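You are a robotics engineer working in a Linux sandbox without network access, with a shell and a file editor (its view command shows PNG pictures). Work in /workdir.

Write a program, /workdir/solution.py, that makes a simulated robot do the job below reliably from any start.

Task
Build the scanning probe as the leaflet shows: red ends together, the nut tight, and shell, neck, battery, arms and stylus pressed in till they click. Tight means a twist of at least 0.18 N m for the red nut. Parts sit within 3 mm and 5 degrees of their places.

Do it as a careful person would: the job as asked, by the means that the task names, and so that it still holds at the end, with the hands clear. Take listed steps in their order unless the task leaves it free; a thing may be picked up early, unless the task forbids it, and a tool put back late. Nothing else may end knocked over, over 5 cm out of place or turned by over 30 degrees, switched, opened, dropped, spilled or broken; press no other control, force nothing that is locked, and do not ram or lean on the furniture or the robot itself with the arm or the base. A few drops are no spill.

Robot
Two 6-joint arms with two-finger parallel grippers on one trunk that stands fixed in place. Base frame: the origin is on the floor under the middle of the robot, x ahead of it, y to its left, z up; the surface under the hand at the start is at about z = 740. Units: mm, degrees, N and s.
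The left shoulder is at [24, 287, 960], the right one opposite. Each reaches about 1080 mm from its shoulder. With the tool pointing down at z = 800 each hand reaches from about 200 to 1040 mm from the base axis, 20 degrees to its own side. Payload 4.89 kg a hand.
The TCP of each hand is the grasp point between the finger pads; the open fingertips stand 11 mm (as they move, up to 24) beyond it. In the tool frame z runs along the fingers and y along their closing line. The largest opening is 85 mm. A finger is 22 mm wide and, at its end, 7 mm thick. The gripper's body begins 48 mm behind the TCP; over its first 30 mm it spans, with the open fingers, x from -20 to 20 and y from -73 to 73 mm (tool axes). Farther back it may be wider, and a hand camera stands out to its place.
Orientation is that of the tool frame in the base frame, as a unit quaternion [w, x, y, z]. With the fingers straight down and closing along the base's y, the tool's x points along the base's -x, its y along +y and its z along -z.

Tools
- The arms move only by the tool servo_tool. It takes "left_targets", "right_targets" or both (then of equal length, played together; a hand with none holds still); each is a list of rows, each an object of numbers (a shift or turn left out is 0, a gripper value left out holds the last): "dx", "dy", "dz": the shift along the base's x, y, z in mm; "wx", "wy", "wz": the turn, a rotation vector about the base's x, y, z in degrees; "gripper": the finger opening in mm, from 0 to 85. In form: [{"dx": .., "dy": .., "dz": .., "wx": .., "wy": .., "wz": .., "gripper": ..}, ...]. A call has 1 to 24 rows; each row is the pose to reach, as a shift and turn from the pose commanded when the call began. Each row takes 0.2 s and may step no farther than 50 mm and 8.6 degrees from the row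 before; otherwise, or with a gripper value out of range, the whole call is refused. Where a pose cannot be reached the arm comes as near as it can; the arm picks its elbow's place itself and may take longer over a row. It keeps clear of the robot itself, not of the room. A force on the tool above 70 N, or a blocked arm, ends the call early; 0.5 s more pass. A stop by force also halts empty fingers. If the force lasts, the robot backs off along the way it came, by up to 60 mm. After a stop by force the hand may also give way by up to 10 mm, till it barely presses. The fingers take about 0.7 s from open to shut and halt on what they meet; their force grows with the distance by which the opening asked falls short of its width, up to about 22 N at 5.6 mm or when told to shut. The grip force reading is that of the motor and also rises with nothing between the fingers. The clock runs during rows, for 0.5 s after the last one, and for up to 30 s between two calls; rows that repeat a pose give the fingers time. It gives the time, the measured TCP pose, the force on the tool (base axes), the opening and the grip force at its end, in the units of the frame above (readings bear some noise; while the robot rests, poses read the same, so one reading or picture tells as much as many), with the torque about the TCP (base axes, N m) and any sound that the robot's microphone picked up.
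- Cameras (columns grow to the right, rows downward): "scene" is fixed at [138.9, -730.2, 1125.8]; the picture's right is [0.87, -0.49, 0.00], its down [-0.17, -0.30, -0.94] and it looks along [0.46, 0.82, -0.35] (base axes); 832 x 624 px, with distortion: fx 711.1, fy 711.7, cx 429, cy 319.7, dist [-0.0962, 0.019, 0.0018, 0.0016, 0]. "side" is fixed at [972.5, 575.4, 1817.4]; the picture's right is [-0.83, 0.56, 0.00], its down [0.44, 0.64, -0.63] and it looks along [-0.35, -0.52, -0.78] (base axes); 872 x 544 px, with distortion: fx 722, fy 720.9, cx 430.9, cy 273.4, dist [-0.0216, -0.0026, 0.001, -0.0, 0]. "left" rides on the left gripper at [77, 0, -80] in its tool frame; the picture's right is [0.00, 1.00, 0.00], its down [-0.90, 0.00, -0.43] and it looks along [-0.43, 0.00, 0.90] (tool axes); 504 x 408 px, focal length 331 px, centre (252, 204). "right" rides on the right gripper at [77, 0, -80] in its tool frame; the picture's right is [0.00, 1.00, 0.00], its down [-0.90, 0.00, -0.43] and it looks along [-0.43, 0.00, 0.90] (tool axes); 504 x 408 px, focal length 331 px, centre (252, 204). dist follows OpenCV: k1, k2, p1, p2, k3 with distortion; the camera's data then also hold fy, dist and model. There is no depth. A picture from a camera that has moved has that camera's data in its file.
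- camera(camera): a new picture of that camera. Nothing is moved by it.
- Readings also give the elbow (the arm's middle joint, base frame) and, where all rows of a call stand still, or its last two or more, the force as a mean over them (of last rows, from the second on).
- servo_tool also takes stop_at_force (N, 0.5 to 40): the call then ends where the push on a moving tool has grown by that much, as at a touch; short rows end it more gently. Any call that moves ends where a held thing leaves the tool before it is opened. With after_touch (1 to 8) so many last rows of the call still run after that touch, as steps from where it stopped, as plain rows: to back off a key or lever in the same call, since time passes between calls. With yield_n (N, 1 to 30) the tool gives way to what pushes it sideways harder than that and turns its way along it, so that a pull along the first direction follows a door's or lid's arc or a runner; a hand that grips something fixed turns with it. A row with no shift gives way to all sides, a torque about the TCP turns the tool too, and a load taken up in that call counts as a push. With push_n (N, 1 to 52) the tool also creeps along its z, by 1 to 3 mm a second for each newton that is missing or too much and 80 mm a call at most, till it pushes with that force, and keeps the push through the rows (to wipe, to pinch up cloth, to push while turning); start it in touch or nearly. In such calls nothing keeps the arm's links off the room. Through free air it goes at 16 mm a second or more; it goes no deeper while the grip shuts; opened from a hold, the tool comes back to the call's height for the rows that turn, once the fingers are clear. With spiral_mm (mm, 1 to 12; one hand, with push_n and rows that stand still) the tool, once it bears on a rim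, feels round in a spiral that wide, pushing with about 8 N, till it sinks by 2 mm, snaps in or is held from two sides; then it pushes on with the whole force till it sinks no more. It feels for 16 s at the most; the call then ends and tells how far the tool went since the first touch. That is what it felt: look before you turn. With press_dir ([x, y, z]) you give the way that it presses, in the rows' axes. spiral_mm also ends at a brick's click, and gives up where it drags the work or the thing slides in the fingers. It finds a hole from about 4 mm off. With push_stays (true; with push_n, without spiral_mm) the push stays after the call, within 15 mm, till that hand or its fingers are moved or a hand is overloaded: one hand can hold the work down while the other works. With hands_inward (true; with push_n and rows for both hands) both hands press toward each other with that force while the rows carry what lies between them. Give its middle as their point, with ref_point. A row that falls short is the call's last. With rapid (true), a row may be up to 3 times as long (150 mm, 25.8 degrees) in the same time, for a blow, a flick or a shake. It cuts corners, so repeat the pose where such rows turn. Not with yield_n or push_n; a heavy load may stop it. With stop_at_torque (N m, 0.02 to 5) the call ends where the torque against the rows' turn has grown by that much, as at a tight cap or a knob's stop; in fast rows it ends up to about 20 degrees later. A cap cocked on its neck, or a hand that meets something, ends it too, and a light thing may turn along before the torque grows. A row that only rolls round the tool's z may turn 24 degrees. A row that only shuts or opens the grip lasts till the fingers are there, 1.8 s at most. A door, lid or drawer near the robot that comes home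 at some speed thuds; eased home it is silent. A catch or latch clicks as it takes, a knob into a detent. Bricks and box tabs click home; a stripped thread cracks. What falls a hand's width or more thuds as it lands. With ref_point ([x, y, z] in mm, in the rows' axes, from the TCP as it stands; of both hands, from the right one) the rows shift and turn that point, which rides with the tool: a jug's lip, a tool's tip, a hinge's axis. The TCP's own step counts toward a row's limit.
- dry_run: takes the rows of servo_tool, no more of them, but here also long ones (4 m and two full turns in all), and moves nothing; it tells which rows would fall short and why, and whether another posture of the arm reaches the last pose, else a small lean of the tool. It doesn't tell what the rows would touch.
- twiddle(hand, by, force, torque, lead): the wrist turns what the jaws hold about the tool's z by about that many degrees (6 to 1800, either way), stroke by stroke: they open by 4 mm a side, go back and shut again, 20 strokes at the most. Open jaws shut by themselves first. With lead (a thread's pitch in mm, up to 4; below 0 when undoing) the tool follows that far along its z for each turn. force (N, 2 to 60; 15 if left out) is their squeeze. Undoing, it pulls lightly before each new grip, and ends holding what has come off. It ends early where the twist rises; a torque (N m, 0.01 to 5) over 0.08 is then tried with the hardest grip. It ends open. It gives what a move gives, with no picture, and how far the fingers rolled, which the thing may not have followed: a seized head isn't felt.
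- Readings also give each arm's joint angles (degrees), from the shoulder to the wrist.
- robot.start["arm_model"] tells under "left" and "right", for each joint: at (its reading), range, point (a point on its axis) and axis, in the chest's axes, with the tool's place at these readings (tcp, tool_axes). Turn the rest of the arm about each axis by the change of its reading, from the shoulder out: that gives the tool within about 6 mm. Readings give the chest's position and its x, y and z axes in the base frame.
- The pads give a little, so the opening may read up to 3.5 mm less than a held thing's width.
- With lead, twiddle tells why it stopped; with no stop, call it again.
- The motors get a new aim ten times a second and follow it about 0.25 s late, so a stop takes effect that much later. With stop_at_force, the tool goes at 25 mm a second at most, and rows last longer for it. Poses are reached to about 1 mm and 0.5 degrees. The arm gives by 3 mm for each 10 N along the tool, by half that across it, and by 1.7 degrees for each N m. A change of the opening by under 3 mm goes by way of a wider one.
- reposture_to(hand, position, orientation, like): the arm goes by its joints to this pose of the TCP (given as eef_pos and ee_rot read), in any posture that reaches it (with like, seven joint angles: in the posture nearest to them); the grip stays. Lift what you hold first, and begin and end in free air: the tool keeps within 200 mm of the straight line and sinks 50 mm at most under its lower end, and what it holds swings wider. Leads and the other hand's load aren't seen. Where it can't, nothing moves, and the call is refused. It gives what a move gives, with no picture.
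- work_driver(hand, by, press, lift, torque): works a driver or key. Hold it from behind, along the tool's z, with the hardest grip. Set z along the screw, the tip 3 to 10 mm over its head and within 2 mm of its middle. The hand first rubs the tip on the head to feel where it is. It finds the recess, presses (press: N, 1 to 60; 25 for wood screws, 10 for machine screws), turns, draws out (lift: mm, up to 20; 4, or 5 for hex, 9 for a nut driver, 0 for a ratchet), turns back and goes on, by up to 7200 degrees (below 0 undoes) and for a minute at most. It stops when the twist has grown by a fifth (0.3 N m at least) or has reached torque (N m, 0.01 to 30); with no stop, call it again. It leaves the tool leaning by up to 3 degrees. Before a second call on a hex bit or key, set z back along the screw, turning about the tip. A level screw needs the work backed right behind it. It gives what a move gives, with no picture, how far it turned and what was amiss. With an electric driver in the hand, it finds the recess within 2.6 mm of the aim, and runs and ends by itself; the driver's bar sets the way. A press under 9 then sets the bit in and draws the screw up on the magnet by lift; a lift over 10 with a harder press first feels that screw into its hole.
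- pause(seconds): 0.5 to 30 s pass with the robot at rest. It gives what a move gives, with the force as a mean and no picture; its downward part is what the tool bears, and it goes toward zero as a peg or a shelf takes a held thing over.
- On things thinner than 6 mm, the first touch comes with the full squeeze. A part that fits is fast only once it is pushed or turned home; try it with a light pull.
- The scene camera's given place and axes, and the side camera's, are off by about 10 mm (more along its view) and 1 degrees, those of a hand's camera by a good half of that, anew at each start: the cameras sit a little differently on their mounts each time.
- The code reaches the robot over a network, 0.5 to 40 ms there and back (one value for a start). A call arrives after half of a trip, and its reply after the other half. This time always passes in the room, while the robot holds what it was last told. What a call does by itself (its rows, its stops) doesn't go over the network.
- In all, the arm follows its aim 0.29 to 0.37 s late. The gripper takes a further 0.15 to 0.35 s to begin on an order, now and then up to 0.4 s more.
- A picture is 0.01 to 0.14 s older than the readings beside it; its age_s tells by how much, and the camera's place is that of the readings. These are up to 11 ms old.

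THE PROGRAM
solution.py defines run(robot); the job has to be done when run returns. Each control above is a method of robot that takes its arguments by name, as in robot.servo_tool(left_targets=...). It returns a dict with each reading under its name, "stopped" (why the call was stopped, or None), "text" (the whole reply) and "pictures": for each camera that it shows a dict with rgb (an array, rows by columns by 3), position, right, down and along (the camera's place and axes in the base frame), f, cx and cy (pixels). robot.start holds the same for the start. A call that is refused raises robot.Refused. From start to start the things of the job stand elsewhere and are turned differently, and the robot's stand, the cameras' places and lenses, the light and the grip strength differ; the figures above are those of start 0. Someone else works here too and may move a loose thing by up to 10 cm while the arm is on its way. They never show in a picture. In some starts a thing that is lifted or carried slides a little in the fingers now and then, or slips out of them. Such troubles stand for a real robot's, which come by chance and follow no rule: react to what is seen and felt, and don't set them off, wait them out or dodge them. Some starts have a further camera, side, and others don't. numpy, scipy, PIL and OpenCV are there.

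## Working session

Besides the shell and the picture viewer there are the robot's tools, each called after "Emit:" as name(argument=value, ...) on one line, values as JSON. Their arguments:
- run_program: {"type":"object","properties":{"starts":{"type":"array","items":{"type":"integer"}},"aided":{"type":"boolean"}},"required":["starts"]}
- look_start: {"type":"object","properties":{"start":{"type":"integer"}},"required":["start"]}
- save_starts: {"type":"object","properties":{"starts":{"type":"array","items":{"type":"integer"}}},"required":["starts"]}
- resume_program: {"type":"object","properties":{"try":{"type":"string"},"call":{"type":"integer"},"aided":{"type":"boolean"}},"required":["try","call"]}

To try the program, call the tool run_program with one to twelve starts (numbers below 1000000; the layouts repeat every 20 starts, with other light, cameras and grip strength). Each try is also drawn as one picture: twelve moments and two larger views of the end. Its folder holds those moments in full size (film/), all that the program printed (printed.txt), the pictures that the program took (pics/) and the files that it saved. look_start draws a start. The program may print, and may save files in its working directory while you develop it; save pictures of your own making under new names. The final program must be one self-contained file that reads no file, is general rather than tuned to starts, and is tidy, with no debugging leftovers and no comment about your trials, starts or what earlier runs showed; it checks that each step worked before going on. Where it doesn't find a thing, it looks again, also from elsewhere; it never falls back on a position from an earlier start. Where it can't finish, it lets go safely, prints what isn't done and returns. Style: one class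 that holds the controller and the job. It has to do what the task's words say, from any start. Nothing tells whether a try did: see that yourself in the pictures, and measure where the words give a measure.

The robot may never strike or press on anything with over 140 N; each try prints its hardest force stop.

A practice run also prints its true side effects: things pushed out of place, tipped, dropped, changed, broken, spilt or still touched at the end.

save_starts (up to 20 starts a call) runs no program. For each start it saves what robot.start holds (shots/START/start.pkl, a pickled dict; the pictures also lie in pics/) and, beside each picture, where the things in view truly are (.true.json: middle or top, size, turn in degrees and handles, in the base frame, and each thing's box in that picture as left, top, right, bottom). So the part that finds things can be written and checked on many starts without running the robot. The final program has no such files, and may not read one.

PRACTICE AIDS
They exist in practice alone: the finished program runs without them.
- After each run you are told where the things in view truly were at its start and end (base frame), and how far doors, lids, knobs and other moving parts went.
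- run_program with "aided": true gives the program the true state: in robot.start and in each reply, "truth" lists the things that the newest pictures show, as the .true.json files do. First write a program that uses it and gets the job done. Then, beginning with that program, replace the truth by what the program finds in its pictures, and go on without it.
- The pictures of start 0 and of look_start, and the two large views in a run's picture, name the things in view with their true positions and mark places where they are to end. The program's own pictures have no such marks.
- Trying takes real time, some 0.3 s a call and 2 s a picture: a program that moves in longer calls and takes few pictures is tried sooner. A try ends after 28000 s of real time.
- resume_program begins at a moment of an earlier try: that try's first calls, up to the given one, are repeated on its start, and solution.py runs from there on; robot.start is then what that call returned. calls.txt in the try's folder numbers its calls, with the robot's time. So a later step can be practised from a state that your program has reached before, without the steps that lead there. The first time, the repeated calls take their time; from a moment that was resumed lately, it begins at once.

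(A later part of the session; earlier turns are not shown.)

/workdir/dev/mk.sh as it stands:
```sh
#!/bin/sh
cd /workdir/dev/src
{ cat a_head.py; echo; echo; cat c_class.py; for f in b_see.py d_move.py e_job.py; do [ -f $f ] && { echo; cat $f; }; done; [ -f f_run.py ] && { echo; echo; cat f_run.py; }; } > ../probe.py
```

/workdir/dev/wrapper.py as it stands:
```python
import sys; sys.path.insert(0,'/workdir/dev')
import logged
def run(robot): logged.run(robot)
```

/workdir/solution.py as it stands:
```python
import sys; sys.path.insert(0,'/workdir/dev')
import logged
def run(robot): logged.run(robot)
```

View /tmp/m.png

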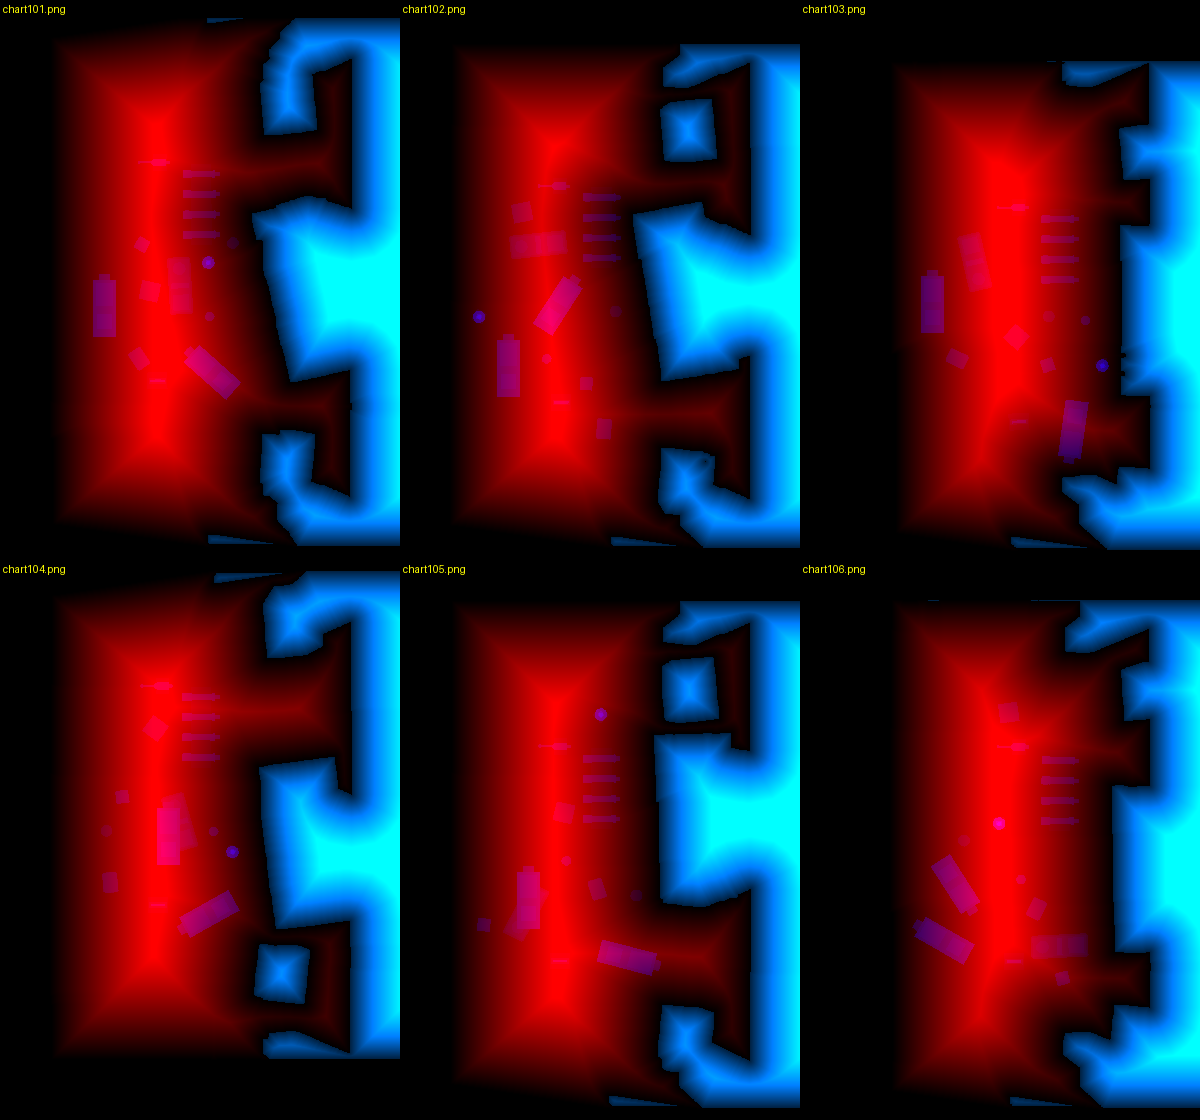

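Emit:
run_program(starts=[120,121,122,123], aided=true)

```text
start 120: the program ran to its end; ended at 493 s after 306 calls; force stops 0; side effects: none; picture: runs/011_start120/film.png
truly, at the start (base frame, mm): scanner base middle [513.0, -147.0, 755.0], turned -105.0 degrees; laser module middle [684.0, 85.0, 755.0], turned 137.0 degrees; camera module middle [753.0, -20.0, 755.0], turned -173.0 degrees; circuit board middle [540.0, 202.0, 759.0], turned -90.0 degrees; target hub middle [435.0, -341.0, 751.0], turned 171.0 degrees; scanner shell middle [400.0, 189.0, 765.0], turned -120.0 degrees; scanner neck middle [547.0, 110.0, 790.0], turned 60.0 degrees; grey battery middle [585.0, 16.0, 753.0], turned 10.0 degrees; red nut middle [633.0, -66.0, 748.0], turned -150.0 degrees; probe stylus middle [534.0, -336.0, 764.0], turned -90.0 degrees; target arm middle [652.0, -154.0, 763.0], turned -90.0 degrees; target arm middle [652.0, -204.0, 763.0], turned -90.0 degrees; target arm middle [652.0, -256.0, 763.0], turned -90.0 degrees; target arm middle [652.0, -306.0, 763.0], turned -90.0 degrees; module carton middle [850.0, -470.0, 770.0], turned -95.0 degrees; scanner leaflet middle [916.0, -57.0, 873.0], turned -95.0 degrees
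truly, at the end (base frame, mm): scanner base middle [408.0, 21.0, 755.0], turned -97.0 degrees; laser module middle [413.0, 64.0, 776.0], turned -157.0 degrees; camera module middle [402.0, -20.0, 776.0], turned -97.0 degrees; circuit board middle [408.0, 21.0, 777.0], turned -97.0 degrees; target hub middle [412.0, 53.0, 874.0], turned -92.0 degrees; scanner shell middle [407.0, 13.0, 782.0], turned -97.0 degrees; scanner neck middle [412.0, 53.0, 849.0], turned 173.0 degrees; grey battery middle [403.0, -14.0, 812.0], turned 83.0 degrees; red nut middle [412.0, 53.0, 901.0], turned -59.0 degrees; probe stylus middle [534.0, -336.0, 764.0], turned -90.0 degrees; target arm middle [652.0, -154.0, 763.0], turned -90.0 degrees; target arm middle [652.0, -204.0, 763.0], turned -90.0 degrees; target arm middle [652.0, -256.0, 763.0], turned -90.0 degrees; target arm middle [652.0, -306.0, 763.0], turned -90.0 degrees
FAILED RuntimeError("the probe can't be held")
t 492.9 real 536 built ['base', 'laser', 'board', 'camera', 'shell', 'neck', 'battery', 'hub', 'nut'] ['snap', 'snap', 'snap']

start 121: the program ran to its end; ended at 690 s after 327 calls; force stops 0; side effects: sc arm0 is still touched; picture: runs/011_start121/film.png
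truly, at the start (base frame, mm): scanner base middle [597.0, 24.0, 755.0], turned 88.0 degrees; laser module middle [672.0, 101.0, 755.0], turned 78.0 degrees; camera module middle [502.0, -78.0, 755.0], turned -62.0 degrees; circuit board middle [540.0, 252.0, 759.0], turned -90.0 degrees; target hub middle [523.0, 38.0, 751.0], turned 103.0 degrees; scanner shell middle [665.0, 217.0, 765.0], turned -138.0 degrees; scanner neck middle [671.0, -32.0, 790.0], turned 169.0 degrees; grey battery middle [499.0, 187.0, 753.0], turned -123.0 degrees; red nut middle [729.0, -82.0, 748.0], turned 90.0 degrees; probe stylus middle [534.0, -286.0, 764.0], turned -90.0 degrees; target arm middle [652.0, -105.0, 763.0], turned -90.0 degrees; target arm middle [652.0, -155.0, 763.0], turned -90.0 degrees; target arm middle [652.0, -206.0, 763.0], turned -90.0 degrees; target arm middle [652.0, -256.0, 763.0], turned -90.0 degrees; battery carton middle [830.0, 430.0, 770.0], turned -84.0 degrees; scanner leaflet middle [912.0, 30.0, 873.0], turned -103.0 degrees
truly, at the end (base frame, mm): scanner base middle [404.0, 85.0, 757.0], turned -176.0 degrees; laser module middle [446.0, 90.0, 778.0], turned -28.0 degrees; camera module middle [362.0, 83.0, 778.0], turned -86.0 degrees; circuit board middle [403.0, 87.0, 778.0], turned -176.0 degrees; target hub middle [435.0, 96.0, 875.0], turned -178.0 degrees; scanner shell middle [395.0, 86.0, 783.0], turned -176.0 degrees; scanner neck middle [435.0, 94.0, 851.0], turned 94.0 degrees; grey battery middle [368.0, 87.0, 814.0], turned 3.0 degrees; red nut middle [435.0, 97.0, 894.0], turned -51.0 degrees; probe stylus middle [534.0, -286.0, 764.0], turned -90.0 degrees; target arm middle [439.0, 28.0, 876.0], turned 5.0 degrees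; target arm middle [652.0, -155.0, 763.0], turned -90.0 degrees; target arm middle [652.0, -206.0, 763.0], turned -90.0 degrees; target arm middle [652.0, -256.0, 763.0], turned -90.0 degrees
FAILED RuntimeError("the arm doesn't go home")
t 690.1 real 884 built ['base', 'laser', 'board', 'camera', 'shell', 'neck', 'battery', 'hub', 'nut'] ['snap', 'snap', 'snap']

start 122: the program ran to its end; ended at 691 s after 334 calls; force stops 0; side effects: sc arm0 is still touched; picture: runs/011_start122/film.png
truly, at the start (base frame, mm): scanner base middle [483.0, -89.0, 755.0], turned -6.0 degrees; laser module middle [506.0, 192.0, 755.0], turned -162.0 degrees; camera module middle [606.0, 255.0, 755.0], turned -177.0 degrees; circuit board middle [540.0, 302.0, 759.0], turned -90.0 degrees; target hub middle [453.0, -169.0, 751.0], turned -11.0 degrees; scanner shell middle [535.0, 56.0, 765.0], turned -58.0 degrees; scanner neck middle [337.0, 89.0, 790.0], turned -36.0 degrees; grey battery middle [647.0, 366.0, 753.0], turned -87.0 degrees; red nut middle [678.0, 75.0, 748.0], turned -167.0 degrees; probe stylus middle [534.0, -236.0, 764.0], turned -90.0 degrees; target arm middle [652.0, -55.0, 763.0], turned -90.0 degrees; target arm middle [652.0, -105.0, 763.0], turned -90.0 degrees; target arm middle [652.0, -156.0, 763.0], turned -90.0 degrees; target arm middle [652.0, -206.0, 763.0], turned -90.0 degrees; scanner leaflet middle [844.0, 28.0, 873.0], turned -100.0 degrees; battery carton middle [830.0, 480.0, 770.0], turned -84.0 degrees
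truly, at the end (base frame, mm): scanner base middle [414.0, 233.0, 755.0], turned -176.0 degrees; laser module middle [457.0, 235.0, 776.0], turned 141.0 degrees; camera module middle [372.0, 230.0, 776.0], turned 4.0 degrees; circuit board middle [414.0, 233.0, 777.0], turned -176.0 degrees; target hub middle [446.0, 235.0, 874.0], turned -89.0 degrees; scanner shell middle [406.0, 232.0, 781.0], turned -176.0 degrees; scanner neck middle [446.0, 235.0, 849.0], turned -86.0 degrees; grey battery middle [379.0, 230.0, 812.0], turned -177.0 degrees; red nut middle [446.0, 235.0, 893.0], turned 147.0 degrees; probe stylus middle [534.0, -236.0, 764.0], turned -90.0 degrees; target arm middle [445.0, 167.0, 874.0], turned -2.0 degrees; target arm middle [652.0, -105.0, 763.0], turned -90.0 degrees; target arm middle [652.0, -156.0, 763.0], turned -90.0 degrees; target arm middle [652.0, -206.0, 763.0], turned -90.0 degrees; scanner leaflet middle [844.0, 28.0, 873.0], turned -100.0 degrees
FAILED RuntimeError("the arm doesn't go home")
t 691.1 real 882 built ['base', 'laser', 'board', 'camera', 'shell', 'neck', 'battery', 'hub', 'nut'] ['snap', 'snap', 'snap', 'pop', 'snap', 'pop']

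start 123: the program ran to its end; ended at 378 s after 245 calls; force stops 0; side effects: sc neck is still touched; picture: runs/011_start123/film.png
truly, at the start (base frame, mm): scanner base middle [589.0, -49.0, 755.0], turned -103.0 degrees; laser module middle [858.0, 94.0, 755.0], turned -162.0 degrees; camera module middle [764.0, 208.0, 755.0], turned 162.0 degrees; circuit board middle [690.0, 352.0, 759.0], turned -90.0 degrees; target hub middle [686.0, 137.0, 751.0], turned -49.0 degrees; scanner shell middle [827.0, 376.0, 765.0], turned 98.0 degrees; scanner neck middle [902.0, 206.0, 790.0], turned 75.0 degrees; grey battery middle [537.0, 192.0, 753.0], turned -156.0 degrees; red nut middle [774.0, 87.0, 748.0], turned -30.0 degrees; probe stylus middle [684.0, -186.0, 764.0], turned -90.0 degrees; target arm middle [802.0, -5.0, 763.0], turned -90.0 degrees; target arm middle [802.0, -55.0, 763.0], turned -90.0 degrees; target arm middle [802.0, -106.0, 763.0], turned -90.0 degrees; target arm middle [802.0, -156.0, 763.0], turned -90.0 degrees; module carton middle [1000.0, -320.0, 770.0], turned -95.0 degrees
truly, at the end (base frame, mm): scanner base middle [489.0, 69.0, 755.0], turned -92.0 degrees; laser module middle [490.0, 112.0, 776.0], turned 166.0 degrees; camera module middle [487.0, 28.0, 776.0], turned 88.0 degrees; circuit board middle [489.0, 69.0, 777.0], turned -91.0 degrees; target hub middle [686.0, 137.0, 751.0], turned -49.0 degrees; scanner shell middle [489.0, 61.0, 782.0], turned -92.0 degrees; scanner neck middle [490.0, 102.0, 857.0], turned 82.0 degrees; grey battery middle [537.0, 192.0, 753.0], turned -156.0 degrees; red nut middle [774.0, 87.0, 748.0], turned -30.0 degrees; probe stylus middle [684.0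, -186.0, 764.0], turned -90.0 degrees; target arm middle [802.0, -5.0, 763.0], turned -90.0 degrees; target arm middle [802.0, -55.0, 763.0], turned -90.0 degrees; target arm middle [802.0, -106.0, 763.0], turned -90.0 degrees; target arm middle [802.0, -156.0, 763.0], turned -90.0 degrees
FAILED RuntimeError("the neck doesn't go into its place")
t 377.7 real 425 built ['base', 'laser', 'board', 'camera', 'shell'] ['snap']
```

```bash
cd /workdir; grep -v " \. [lr] " runs/011_start121/log.txt | cut -c1-170 | head -150
```

```text
   0.0  > build 
   0.0   > survey 
   0.0    > look_round left
   6.1     LOOK 1 left
   8.6     LOOK 2 left
  11.1     LOOK 3 left
  13.8     LOOK 4 left
  13.8    > look_round right
  19.0     LOOK 5 right
  21.4     LOOK 6 right
  24.0     LOOK 7 right
  26.5     LOOK 8 right
  26.5    search camera 0.63 [508.4 -84.2 740. ] y28.5
  26.5    search board 0.51 [545.9 243.7 744. ] y89.2
  26.5    search shell 0.57 [677.9 215.  740. ] y-138.3
  26.5    search stylus 0.52 [ 580.  -297.9  764.2] y0.2
  26.5    search arm 0.63 [ 706.1 -117.2  763.4] y-0.3
  26.5    search nut 0.74 [739.6 -92.9 740. ] y-0.0
  26.5    search laser 0.70 [676.1  92.1 740. ] y0.0
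  26.5    search base 0.84 [606.6  13.5 740. ] y87.5
  26.5    search hub 0.66 [532.3  27.4 740. ] y11.8
  26.5    search battery 0.74 [506.  180.3 740. ] y56.2
  26.5    search neck 0.54 [680.4 -43.6 740. ] y76.5
  26.5    > calibrate right
  47.7     LOOK 9 right
  51.1     LOOK 10 right
  54.6     LOOK 11 right
  54.6     refind 5 camera 0.71 [512.5 -88.6 740. ] y26.3 d [ 1.5 -5.8  0. ] [-0.   0.  -2.1]
  54.6     refind 5 base 0.42 [608.8  13.5 740. ] y88.1 d [ 0.1 -2.2  0. ] [-0.   0.   0.6]
  54.6     refind 6 camera 0.44 [510.5 -86.7 740. ] y30.7 d [ 0.6 -3.2 -0. ] [0.  0.  2.2]
  54.6     refind 6 base 0.22 [607.4  13.6 740. ] y87.6 d [ 0.1 -0.9 -0. ] [ 0.  -0.   0.1]
  54.6     refind 7 camera 0.38 [510.1 -88.4 740. ] y33.8 d [-0.5 -4.5 -0. ] [ 0.  -0.   5.4]
  54.6     refind 7 laser 0.69 [681.7  90.5 740. ] y0.0 d [ 5.6 -1.6 -0. ] [ 0. -0. -0.]
  54.6     refind 7 base 0.86 [606.6  13.5 740. ] y87.5 d [-0.1  0.  -0. ] [-0. -0.  0.]
  54.6     refind 7 hub 0.67 [531.8  28.1 740. ] y12.3 d [-0.3  0.9  0. ] [ 0.  -0.   0.6]
  54.6     refind 8 camera 0.63 [511.1 -89.5 740. ] y25.7 d [-0.2 -6.  -0. ] [-0.   0.  -2.8]
  54.6     refind 8 base 0.62 [608.1  12.5 740. ] y87.6 d [-0.9 -1.6  0. ] [-0.  -0.   0.2]
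  54.6     refind 8 hub 0.74 [532.5  27.3 740. ] y12.7 d [ 0.1 -0.1  0. ] [ 0. -0.  1.]
  54.6     refind 9 camera 0.56 [507.7 -67.6 740. ] y28.7 d [ 7.3 14.9  0. ] [-0.  -0.   0.3]
  54.6     refind 9 laser 0.50 [682.1 115.  740. ] y-0.0 d [ 6.  22.9  0. ] [-0.  0. -0.]
  54.6     refind 9 base 0.43 [605.9  35.8 740. ] y87.5 d [22.2  1.7  0. ] [-0.  0. -0.]
  54.6     refind 9 hub 0.51 [528.9  50.8 740. ] y13.0 d [ 1.4 23.7  0. ] [0.  0.  1.2]
  54.6     refind 10 camera 0.33 [512.2 -84.9 740. ] y28.5 d [ 3.  -2.4  0. ] [0.  0.  0.1]
  54.6     refind 10 laser 0.81 [687.4  97.2 740. ] y-0.0 d [11.4  5.1  0. ] [-0.  0. -0.]
  54.6     refind 10 base 0.43 [610.3  20.2 740. ] y87.3 d [ 6.9 -3.4 -0. ] [ 0.  -0.  -0.2]
  54.6     refind 10 hub 0.51 [534.5  33.3 740. ] y11.1 d [3.3 5.4 0. ] [-0.  -0.  -0.7]
  54.6     refind 11 camera 0.56 [496.1 -93.5 740. ] y28.7 d [-15.3  -2.3   0. ] [ 0.  -0.   0.3]
  54.6     refind 11 laser 0.70 [670.1  88.5 740. ] y0.0 d [-5.9 -3.6  0. ] [-0.  0.  0.]
  54.6     refind 11 base 0.48 [594.3  10.7 740. ] y87.7 d [-3.3 12.2  0. ] [-0.   0.   0.2]
  54.6     refind 11 hub 0.62 [518.   25.3 740. ] y11.9 d [-14.4   0.9   0. ] [-0.   0.   0.1]
  54.6     mount right 19 [10.6 -7.4  0.2] [0.31, 0.13, -0.27] med 0.37
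  54.6     refind 5 camera 0.70 [501.6 -78.3 740. ] y27.6 d [ 0.2 -0.1  0. ] [-0.   0.  -1.1]
  54.6     refind 5 base 0.41 [597.1  23.8 740. ] y87.9 d [-0.1 -0.1 -0. ] [0.  0.  0.1]
  54.6     refind 6 camera 0.47 [501.4 -78.4 740. ] y30.2 d [-0.1 -0.1 -0. ] [-0.   0.   1.5]
  54.6     refind 6 base 0.20 [596.6  23.7 740. ] y87.6 d [-0.2  0.3 -0. ] [-0.  -0.  -0.2]
  54.6     refind 7 camera 0.41 [501.2 -78.5 740. ] y27.7 d [-0.3 -0.1 -0. ] [-0. -0. -1.]
  54.6     refind 7 laser 0.61 [671.4 100.9 740. ] y-2.0 d [ 0.  -0.3 -0. ] [0. 0. 0.]
  54.6     refind 7 base 0.87 [596.8  23.8 740. ] y87.8 d [-0.1  0.2 -0. ] [-0. -0.  0.]
  54.6     refind 7 hub 0.70 [522.1  38.3 740. ] y12.6 d [0.1 0.1 0. ] [ 0.  -0.  -0.2]
  54.6     refind 8 camera 0.67 [501.3 -78.3 740. ] y26.6 d [-0.1  0.1 -0. ] [-0.  0. -2.]
  54.6     refind 8 base 0.71 [597.2  23.8 740. ] y87.6 d [-0.1 -0.3  0. ] [ 0.  -0.  -0.1]
  54.6     refind 8 hub 0.76 [522.   38.3 740. ] y12.9 d [-0.1  0.1  0. ] [ 0.  -0.   0.1]
  54.6     refind 9 camera 0.59 [501.5 -78.5 740. ] y28.9 d [ 0.  -0.2 -0. ] [-0.  -0.   0.2]
  54.6     refind 9 laser 0.64 [671.6 101.5 740. ] y-2.0 d [ 0.2  0.3 -0. ] [-0. -0. -0.]
  54.6     refind 9 base 0.84 [597.   23.7 740. ] y87.8 d [-0.2  0.   0. ] [-0.  0.  0.]
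  54.6     refind 9 hub 0.70 [522.   38.4 740. ] y13.0 d [-0.   0.2  0. ] [ 0.  -0.   0.1]
  54.6     refind 10 camera 0.33 [500.3 -78.3 740. ] y28.3 d [-1.   0.6 -0. ] [-0.   0.  -0.4]
  54.6     refind 10 laser 0.83 [671.3 101.  740. ] y-2.0 d [-0.1 -0.2 -0. ] [-0. -0. -0.]
  54.6     refind 10 base 0.68 [597.2  23.6 740. ] y87.5 d [-0.3 -0.2  0. ] [-0.   0.  -0.2]
  54.6     refind 10 hub 0.56 [522.   38.2 740. ] y12.7 d [-0. -0.  0.] [-0.  -0.  -0.2]
  54.6     refind 11 camera 0.71 [501.3 -78.2 740. ] y27.7 d [-0.1  0.2 -0. ] [ 0.  0. -1.]
  54.6     refind 11 laser 0.87 [671.3 101.3 740. ] y-2.0 d [-0.1  0.1 -0. ] [-0.  0.  0.]
  54.6     refind 11 base 0.78 [597.   23.8 740. ] y87.7 d [-0.1 -0.   0. ] [ 0.  0. -0.]
  54.6     refind 11 hub 0.58 [522.1  38.2 740. ] y13.0 d [ 0.  0. -0.] [-0.  -0.   0.1]
  54.6     mount right 19 [10.5 -7.3  0.5] [0.33, 0.15, -0.26] med 0.32
  54.6    > calibrate left
  68.8     LOOK 12 left
  72.3     LOOK 13 left
  75.7     LOOK 14 left
  75.7     refind 1 base 0.37 [600.5  23.7 740. ] y91.4 d [ 0.2 -3.5  0. ] [-0.   0.   3.7]
  75.7     refind 1 hub 0.59 [528.8  32.4 740. ] y11.4 d [ 5.2 -7.1 -0. ] [-0.  -0.  -1.4]
  75.7     refind 1 battery 0.74 [506.  180.3 740. ] y56.8 d [-0.  0. -0.] [-0.  -0.   0.6]
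  75.7     refind 2 laser 0.69 [678.9  95.7 740. ] y5.4 d [ 7.2 -6.1 -0. ] [-0. -0. -0.]
  75.7     refind 2 base 0.29 [600.9  24.1 740. ] y88.2 d [ 0.6 -3.9 -0. ] [-0.   0.   0.5]
  75.7     refind 2 hub 0.11 [522.1  38.2 740. ] y12.9 d [0. 0. 0.] [0. 0. 0.]
  75.7     refind 2 battery 0.36 [517.  191.9 740. ] y56.4 d [15.8 -2.6 -0. ] [ 0.  -0.   0.2]
  75.7     refind 3 laser 0.00 [671.2 101.  740. ] y5.4 d [-0.  0.  0.] [-0. -0.  0.]
  75.7     refind 3 base 0.52 [606.4  16.9 740. ] y87.7 d [-6.4 -9.7 -0. ] [-0. -0. -0.]
  75.7     refind 3 hub 0.39 [532.5  29.9 740. ] y12.8 d [  8.2 -10.4  -0. ] [ 0.  -0.  -0.1]
  75.7     refind 3 battery 0.48 [515.7 176.9 740. ] y57.3 d [ 2.6 -9.9  0. ] [0.  0.  1.1]
  75.7     refind 4 camera 0.70 [508.3 -84.2 740. ] y27.4 d [ 3.1 -8.5 -0. ] [-0.   0.  -1.3]
  75.7     refind 4 laser 0.73 [675.7  92.  740. ] y5.4 d [ 3.6 -9.4 -0. ] [-0. -0.  0.]
  75.7     refind 4 base 0.57 [603.1  17.8 740. ] y87.6 d [-5.6 -6.3 -0. ] [ 0.  -0.  -0.1]
  75.7     refind 4 hub 0.68 [528.7  30.  740. ] y13.1 d [ 4.6 -9.5 -0. ] [-0.  -0.   0.3]
  75.7     refind 4 battery 0.86 [505.7 176.9 740. ] y56.2 d [-2.9 -1.6 -0. ] [ 0. -0.  0.]
  75.7     refind 12 laser 0.63 [680.3  98.3 740. ] y5.4 d [ 8.8 -3.6 -0. ] [ 0. -0. -0.]
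  75.7     refind 12 base 0.49 [607.6  20.8 740. ] y87.2 d [ -2.4 -10.8  -0. ] [ 0.  -0.  -0.6]
  75.7     refind 12 hub 0.71 [534.5  37.5 740. ] y12.9 d [11.8 -3.4 -0. ] [ 0.  -0.   0.1]
  75.7     refind 12 battery 0.08 [506.  180.3 740. ] y56.2 d [ 0. -0.  0.] [-0. -0. -0.]
  75.7     refind 13 camera 0.49 [505.2 -86.2 740. ] y25.5 d [-0.6 -8.8 -0. ] [ 0.  -0.  -3.1]
  75.7     refind 13 laser 0.43 [671.6  88.2 740. ] y5.4 d [ -0.8 -12.8  -0. ] [ 0. -0. -0.]
  75.7     refind 13 base 0.46 [597.9  13.9 740. ] y88.7 d [-9.8 -1.3 -0. ] [-0.  -0.   0.9]
  75.7     refind 13 hub 0.40 [525.9  26.5 740. ] y12.9 d [  1.1 -12.2  -0. ] [ 0.  -0.   0.1]
  75.7     refind 14 camera 0.57 [493.6 -79.8 740. ] y29.8 d [-7.7  2.4 -0. ] [-0.  -0.   1.2]
  75.7     refind 14 base 0.34 [589.1  18.2 740. ] y88.3 d [-5.8  7.6 -0. ] [0.  0.  0.5]
  75.7     refind 14 hub 0.49 [513.6  33.6 740. ] y13.1 d [-9.3 -2.6 -0. ] [ 0.  -0.   0.2]
  75.7     mount left 18 [ 9.  -3.6 -7.2] [0.33, -0.01, -0.0] med 0.39
  75.7     refind 1 base 0.39 [598.4  22.6 740. ] y87.6 d [-0.7 -0.3  0. ] [ 0.   0.  -0.1]
  75.7     refind 1 hub 0.59 [523.4  37.3 740. ] y12.7 d [ 0.1 -0.8  0. ] [-0.  -0.  -0.2]
  75.7     refind 1 battery 0.78 [500.  186.6 740. ] y56.4 d [-0.1 -0.1  0. ] [-0.   0.  -0.2]
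  75.7     refind 2 laser 0.72 [672.2 100.8 740. ] y14.2 d [ 0.2  0.2 -0. ] [-0. -0.  0.]
  75.7     refind 2 base 0.48 [598.3  28.8 740. ] y88.2 d [ 5.5  0.1 -0. ] [-0.   0.   0.5]
  75.7     refind 2 battery 0.57 [500.3 187.3 740. ] y56.1 d [0.7 0.  0. ] [ 0.   0.  -0.6]
  75.7     refind 3 camera 0.47 [502.4 -78.3 740. ] y28.1 d [-0.2  0.1 -0. ] [-0.   0.   0.2]
  75.7     refind 3 laser 0.72 [672.5 100.5 740. ] y14.2 d [ 0.5 -0.2 -0. ] [-0. -0.  0.]
  75.7     refind 3 base 0.68 [598.1  23.1 740. ] y87.8 d [-0.2  0.  -0. ] [-0.  -0.   0.2]
  75.7     refind 3 hub 0.55 [523.4  37.8 740. ] y12.9 d [ 0.3 -0.3 -0. ] [ 0. -0. -0.]
  75.7     refind 3 battery 0.51 [500.3 186.6 740. ] y56.6 d [ 0.1 -0.3 -0. ] [ 0.  -0.  -0.1]
  75.7     refind 4 camera 0.73 [502.4 -78.3 740. ] y27.8 d [-0.2  0.  -0. ] [ 0.   0.  -0.2]
  75.7     refind 4 laser 0.75 [671.7 100.6 740. ] y14.2 d [-0.3  0.1 -0. ] [ 0. -0.  0.]
  75.7     refind 4 base 0.80 [598.1  23.1 740. ] y87.8 d [-0.2  0.   0. ] [-0.   0.   0.1]
  75.7     refind 4 hub 0.76 [523.  38. 740.] y13.1 d [-0.1  0.   0. ] [ 0.  -0.   0.1]
  75.7     refind 4 battery 0.84 [499.6 186.7 740. ] y55.6 d [-0.2  0.3  0. ] [ 0. -0. -1.]
  75.7     refind 12 laser 0.76 [672.2 100.6 740. ] y14.2 d [ 0.2  0.  -0. ] [-0. -0.  0.]
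  75.7     refind 12 base 0.70 [598.2  23.6 740. ] y87.6 d [ 0.3 -0.   0. ] [-0.  -0.  -0.1]
  75.7     refind 12 hub 0.72 [523.1  38.  740. ] y13.0 d [0.  0.1 0. ] [ 0.  -0.   0.1]
  75.7     refind 12 battery 0.46 [500.  186.7 740. ] y56.6 d [-0.  -0.1 -0. ] [-0. -0. -0.]
  75.7     refind 13 camera 0.79 [502.6 -78.2 740. ] y27.9 d [ 0.1  0.  -0. ] [ 0.   0.  -0.1]
  75.7     refind 13 laser 0.52 [671.9 100.4 740. ] y14.2 d [-0.2 -0.1 -0. ] [0. 0. 0.]
  75.7     refind 13 base 0.72 [598.1  23.2 740. ] y87.7 d [-0.1  0.1  0. ] [-0.  0. -0.]
  75.7     refind 13 hub 0.59 [523.3  37.6 740. ] y12.9 d [ 0.1 -0.4 -0. ] [ 0. -0. -0.]
  75.7     refind 14 camera 0.75 [502.5 -78.3 740. ] y27.7 d [-0. -0. -0.] [-0.  -0.  -0.3]
  75.7     refind 14 laser 0.40 [671.7 100.4 740. ] y14.2 d [-0.3 -0.1 -0. ] [-0. -0. -0.]
  75.7     refind 14 base 0.83 [597.8  23.  740. ] y87.7 d [-0.3  0.3 -0. ] [-0.   0.   0.1]
  75.7     refind 14 hub 0.74 [523.1  37.7 740. ] y13.0 d [ 0.  -0.3 -0. ] [ 0.  -0.   0.1]
  75.7     mount left 26 [ 8.7 -3.8 -7.6] [0.33, 0.05, -0.03] med 0.29
  75.7    refind 4 camera 0.72 [502.3 -78.2 740. ] y27.9 d [-0.   0.1 -0. ] [ 0.   0.  -0.2]
  75.7    refind 1 board 0.46 [540.8 251.3 744. ] y90.4 d [ 7.5  5.2 -0. ] [-0.   0.   1.2]
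  75.7    refind 2 shell 0.71 [671.1 222.  740. ] y-138.4 d [ 0.5 -9.8  0. ] [-0.  -0.  -0.1]
  75.7    refind 7 stylus 0.55 [ 571.9 -286.2  764.2] y0.6 d [-8.  11.8 -0. ] [-0.  -0.   0.4]
  75.7    refind 7 arm 0.77 [ 697.  -105.3  763.4] y-0.0 d [-9.1 11.9  0. ] [-0.   0.   0.3]
  75.7    refind 6 nut 0.75 [728.8 -82.6 740. ] y-0.0 d [-10.8  10.3  -0. ] [-0.  0. -0.]
  75.7    refind 4 laser 0.73 [671.8 100.9 740. ] y21.5 d [-0.2  0.3 -0. ] [ 0. -0. -0.]
  75.7    refind 7 base 0.86 [596.9  23.8 740. ] y87.8 d [ 0.5  1.1 -0. ] [-0. -0.  0.]
  75.7    refind 8 hub 0.78 [521.9  38.2 740. ] y13.0 d [-1.   0.6  0. ] [ 0. -0. -0.]
  75.7    refind 1 battery 0.78 [499.9 186.7 740. ] y56.8 d [ 0.  -0.2  0. ] [-0.   0.   0.3]
  75.7    refind 7 neck 0.59 [670.8 -32.7 740. ] y77.8 d [ 8.3 11.8 -0. ] [ 0.  -0.   1.3]
  75.7   > set_base 
  75.7    > choose_site base
  75.7    > pick_up base
```

```bash
cd /workdir; sed -n '/> set_base/,/> install board/p' runs/011_start121/log.txt | cut -c1-210
```

```text
  75.7   > set_base 
  75.7    > choose_site base
  75.7    > pick_up base
  75.7     plan base left 9.1 [596.9  23.8 740. ] y87.8 [400.  70. 740.] y-90.0
  87.9     . l  [598.1  22.5 819.2] [  0.2   0.4 -92.3] n5 g85 err [ 1.2 -1.3  0.3] 0.5 F [ 0.7  0.6 -0.5] T [0.0, 0.0, -0.03] w 85.2 
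  89.3     . l  [596.   25.3 810.4] [  0.   -0.2 -92.3] n4 g85 err [-0.9  1.5  0.1] 0.2 F [0.4 0.7 0.3] T [0.02, 0.0, 0.02] w 85.2 
  89.3     LOOK 15 left
  89.3     refind 15 base 0.76 [597.8  23.2 740. ] y87.8 d [-0.6 -0.9  0. ] [ 0. -0.  0.]
  89.3     > take left base
  91.0      . l  [597.1  22.8 797.9] [  0.   -0.2 -92.3] n4 g70 err [-0.7 -0.4  0.6] 0.2 F [-0.2 -0.5 -1.6] T [0.01, -0.02, -0.03] w 70.4 
  93.6      . l  [598.4  23.4 761.8] [ -0.3   0.2 -92.3] n10 gNone err [ 0.6  0.2 -0.7] 0.4 F [ 0.1 -0.1  0.1] T [0.0, 0.0, -0.02] w 70.4 {'stop_at_force': 8}
  95.0      . l  [597.8  23.2 763.1] [ -0.1  -0.2 -91.8] n4 gNone err [0.  0.  0.6] 0.5 F [0.3 0.3 0.6] T [-0.02, -0.01, 0.02] w 70.4 
  96.0      . l  [597.8  23.  762. ] [  0.2   0.4 -92.3] n2 gNone err [ 0.  -0.2 -0.5] 0.5 F [-1.3  0.2 -0.6] T [0.0, 0.02, 0.01] w 70.4 
  97.0      . l  [596.9  22.6 763.2] [ -0.1  -0.2 -92.3] n2 gNone err [-0.9 -0.6  0.7] 0.3 F [ 0.7  0.8 -0.2] T [-0.01, 0.05, -0.01] w 70.4 
  98.0      . l  [598.   24.4 762.1] [ -0.1  -0.2 -92.3] n2 gNone err [ 0.2  1.2 -0.4] 0.3 F [0.2 0.8 0.8] T [0.01, -0.01, -0.01] w 70.4 
  99.8      . l  [597.8  24.2 762.2] [ -0.2   0.2 -92.3] n1 g0 err [-0.2 -0.2  0.1] 0.4 F [-0.4  0.6  0.5] T [-0.12, 0.03, 0.01] w 55.9 
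 101.4      . l  [598.8  24.5 776.9] [ -0.2   0.2 -92.3] n5 gNone err [ 1.   0.3 -0.3] 0.0 F [-0.3 -0.  -3.9] T [0.0, 0.01, 0.01] w 55.9 {'stop_at_force': 15}
 101.4     < take True
 102.8    . l  [598.5  24.7 803.5] [ -0.2   0.2 -92.3] n4 gNone err [-0.3  0.2 -1. ] 0.0 F [ 0.3  0.3 -4.4] T [-0.01, 0.01, -0.02] w 55.9 
 106.4    . l  [499.8  45.6 805.1] [ 0.1  0.  -1.3] n15 gNone err [ 0.6 -1.2  1.1] 0.3 F [ 0.  -0.9 -4.1] T [0.02, 0.01, 0.02] w 55.9 
 110.0    . l  [399.8  69.4 805.7] [ 0.2  0.5 90. ] n15 gNone err [-0.2  0.4  1.2] 0.4 F [ 0.3 -0.2 -3.8] T [-0.03, 0.02, 0.05] w 55.9 
 111.5    . l  [400.3  69.3 776.7] [-0.  -0.2 90. ] n4 gNone err [ 0.3  0.3 -0.5] 0.3 F [ 0.2  0.2 -3.8] T [0.03, 0.02, -0.03] w 55.9 
 113.7    . l  [399.5  68.9 762.2] [-0.1  0.2 90. ] n8 gNone err [-0.5 -0.1  2. ] 0.1 F [-0.8  0.1  0.1] T [-0.26, -0.01, -0.08] w 55.9 {'stop_at_force': 10}
 113.7    > let_go left 70
 114.9     . l  [399.5  69.  760.4] [-0.1  0.2 90. ] n1 g67.9 err [ 0.   0.1 -1.8] 0.0 F [-0.2  0.2  0.8] T [0.02, -0.04, 0.0] w 68.5 
 116.5     . l  [400.2  70.1 829.8] [-0.2  0.4 90. ] n5 gNone err [ 0.8  0.8 -0.6] 0.2 F [-1.1  0.  -0.4] T [0.0, 0.01, 0.0] w 68.5 
 116.5    > find_work left
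 116.5     LOOK 16 left
 116.5     fit 16 base 1 0.82 [400.2  68.7 740. ] y-90.0 d [1.3 0.2 0. ] [0. 0. 0.]
 116.5   > install laser
 116.5    > pick_up laser
 116.5     plan laser left 34.8 [671.8 100.9 740. ] y-8.5 [400.1 111.7 761.2] y-30.0
 120.4     . l  [670.7 100.6 819.9] [ 0.  -0.  -8.4] n16 g85 err [-1.1 -0.3 -0.5] 0.1 F [-0.1  0.1 -1. ] T [0.0, 0.03, -0.01] w 84.9 
 121.8     . l  [671.9 100.1 810.6] [ 0.  -0.1 -8.3] n4 g85 err [ 0.1 -0.8  0.3] 0.2 F [-0.6 -0.3  0.4] T [-0.01, -0.02, -0.01] w 84.9 
 121.8     LOOK 17 left
 121.8     refind 17 laser 0.69 [672.  100.8 740. ] y-8.5 d [ 0.2 -0.1 -0. ] [-0.  0. -0.]
 121.8     > take left laser
 123.4      . l  [673.3 100.2 797.9] [ 0.  -0.  -8.8] n4 g36 err [ 1.3 -0.6  0.6] 0.4 F [0.7 0.  0.5] T [0.03, -0.01, -0.02] w 36.1 
 125.4      . l  [670.7 101.9 775.4] [-0.   0.1 -8.3] n7 gNone err [-1.3  1.1 -0.4] 0.2 F [-0.2  0.1  0.1] T [0.0, 0.01, 0.01] w 36.1 {'stop_at_force': 8}
 126.8      . l  [671.5 100.2 775.4] [-0.   0.1 -8.3] n4 gNone err [-0.5 -0.6 -0.4] 0.2 F [-0.9 -0.2 -0.2] T [-0.01, 0.0, 0.0] w 36.1 
 127.8      . l  [672.3 100.6 776.3] [ 0.3 -0.4 -8.8] n2 gNone err [ 0.3 -0.2  0.5] 0.6 F [-0.2 -0.2  0.4] T [0.03, 0.0, 0.0] w 36.1 
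 128.8      . l  [672.3 100.6 776.3] [-0.   0.1 -8.3] n2 gNone err [ 0.3 -0.2  0.5] 0.2 F [-0.4 -0.4  0.3] T [0.01, 0.0, -0.01] w 36.1 
 129.8      . l  [672.5 100.4 775.6] [-0.   0.1 -8.3] n2 gNone err [ 0.5 -0.4 -0.2] 0.2 F [-0.9 -0.2 -0.1] T [-0.02, 0.0, 0.0] w 36.1 
 131.0      . l  [672.5 100.3 775.7] [-0.   0.1 -8.3] n1 g0 err [ 0.  -0.1  0.1] 0.0 F [ 0.2 -0.3  0.1] T [-0.03, 0.02, 0.0] w 22.2 
 132.6      . l  [673.  101.1 791. ] [-0.   0.1 -8.3] n5 gNone err [0.5 0.8 0.3] 0.0 F [ 0.1  0.1 -0.3] T [0.02, 0.02, -0.01] w 22.2 {'stop_at_force': 15}
 132.6     < take True
 134.0    . l  [672.2 100.6 823.8] [-0.   0.1 -8.3] n4 gNone err [-0.8 -0.5 -0. ] 0.0 F [-0.7 -0.6 -0.4] T [0.01, -0.01, -0.01] w 22.2 
 136.6    . l  [401.3 112.3 823.3] [ -0.1  -0.  -30.3] n10 gNone err [ 0.7  0.9 -0.5] 0.4 F [ 0.4 -0.5 -0.6] T [0.01, -0.02, 0.01] w 22.2 
 138.0    . l  [399.1 111.7 818.4] [ -0.    0.  -29.7] n4 gNone err [-1.5  0.3 -0.5] 0.3 F [ 0.   0.4 -0.2] T [-0.01, 0.02, -0.04] w 22.2 
 138.0    > find_work left
 138.0     LOOK 18 left
 138.0     > check_grip laser
 138.0      fit 18 laser 1 0.63 [399.1 111.8 782.9] y-29.6 d [-0.1 -0.3  0.2] [-0.1 -0.8  0. ]
 138.0     < check_grip 0.63
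 138.0     fit 18 base 1 0.70 [400.4  68.3 740. ] y-89.9 d [ 0.4  0.3 -0. ] [-0. -0.  0.]
 138.0    > feel_in left 7
 139.5     . l  [402.1 111.4 807.6] [  0.    1.2 -30.3] n4 gNone err [0.6 0.4 1.4] 0.4 F [ 0.  -0.2 -0.4] T [-0.02, 0.0, 0.03] w 22.2 
 140.6     . l  [401.3 111.  805.5] [  0.    1.2 -30.3] n2 gNone err [-0.2  0.  -0.7] 0.4 F [ 0.2  0.2 -0.3] T [-0.01, 0.03, -0.04] w 22.2 
 141.6     . l  [401.2 111.2 806.4] [  0.1   0.5 -29.7] n2 gNone err [-0.3  0.2  0.2] 0.5 F [ 0.8 -0.8 -0.2] T [0.03, -0.02, -0.01] w 22.2 
 142.6     . l  [401.8 110.  806. ] [  0.5   1.  -30.3] n2 gNone err [ 0.3 -1.  -0.2] 0.5 F [0.3 0.  0.1] T [0.01, 0.0, -0.01] w 22.2 
 144.0     . l  [401.1 111.2 799.8] [ -0.3   0.7 -29.7] n4 gNone err [-0.4  0.2 -0.4] 0.5 F [-0.2 -0.1 -0.4] T [-0.02, 0.0, 0.03] w 22.2 {'stop_at_force': 12}
 144.0    > press left 6
 145.1     . l  [401.1 111.1 796.4] [ -0.3   0.7 -29.7] n4 gNone err [ 0.1 -0.1  2.3] 0.0 F [ 0.  -0.7  0.8] T [0.0, -0.01, 0.0] w 22.2 {'stop_at_force': 10}
 146.3     . l  [401.3 111.2 796.3] [ -0.5   0.8 -29.7] n3 gNone err [0.2 0.2 2. ] 0.2 F [-3.2 -0.4  5.5] T [-0.04, 0.06, -0.03] w 22.2 {'stop_at_force': 10}
 147.3     . l  [401.2 111.2 796.3] [ -0.3   0.7 -29.7] n2 gNone err [-0.1  0.  -1.8] 0.2 F [-1.2  1.1  3.6] T [0.0, 0.01, -0.01] w 22.2 
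 147.3    < press -0.36
 147.3    > let_go left 60
 148.5     . l  [401.2 111.4 795.6] [ -0.3   0.7 -29.7] n1 g34.2 err [ 0.   0.2 -0.7] 0.0 F [-0.4  0.3  1.2] T [-0.01, 0.02, 0.0] w 34.7 
 150.1     . l  [402.6 110.9 856.5] [ -0.3   0.7 -29.7] n5 gNone err [ 0.6 -0.4  0.9] 0.0 F [0.3 0.5 0.1] T [0.01, 0.03, -0.01] w 34.7 
 150.1    > find_work left
 150.1     LOOK 19 left
 150.1     fit 19 base 2 0.71 [400.3  68.3 740. ] y-90.0 d [ 0.  -0.2  0. ] [-0. -0. -0.]
 150.1   > install board
```

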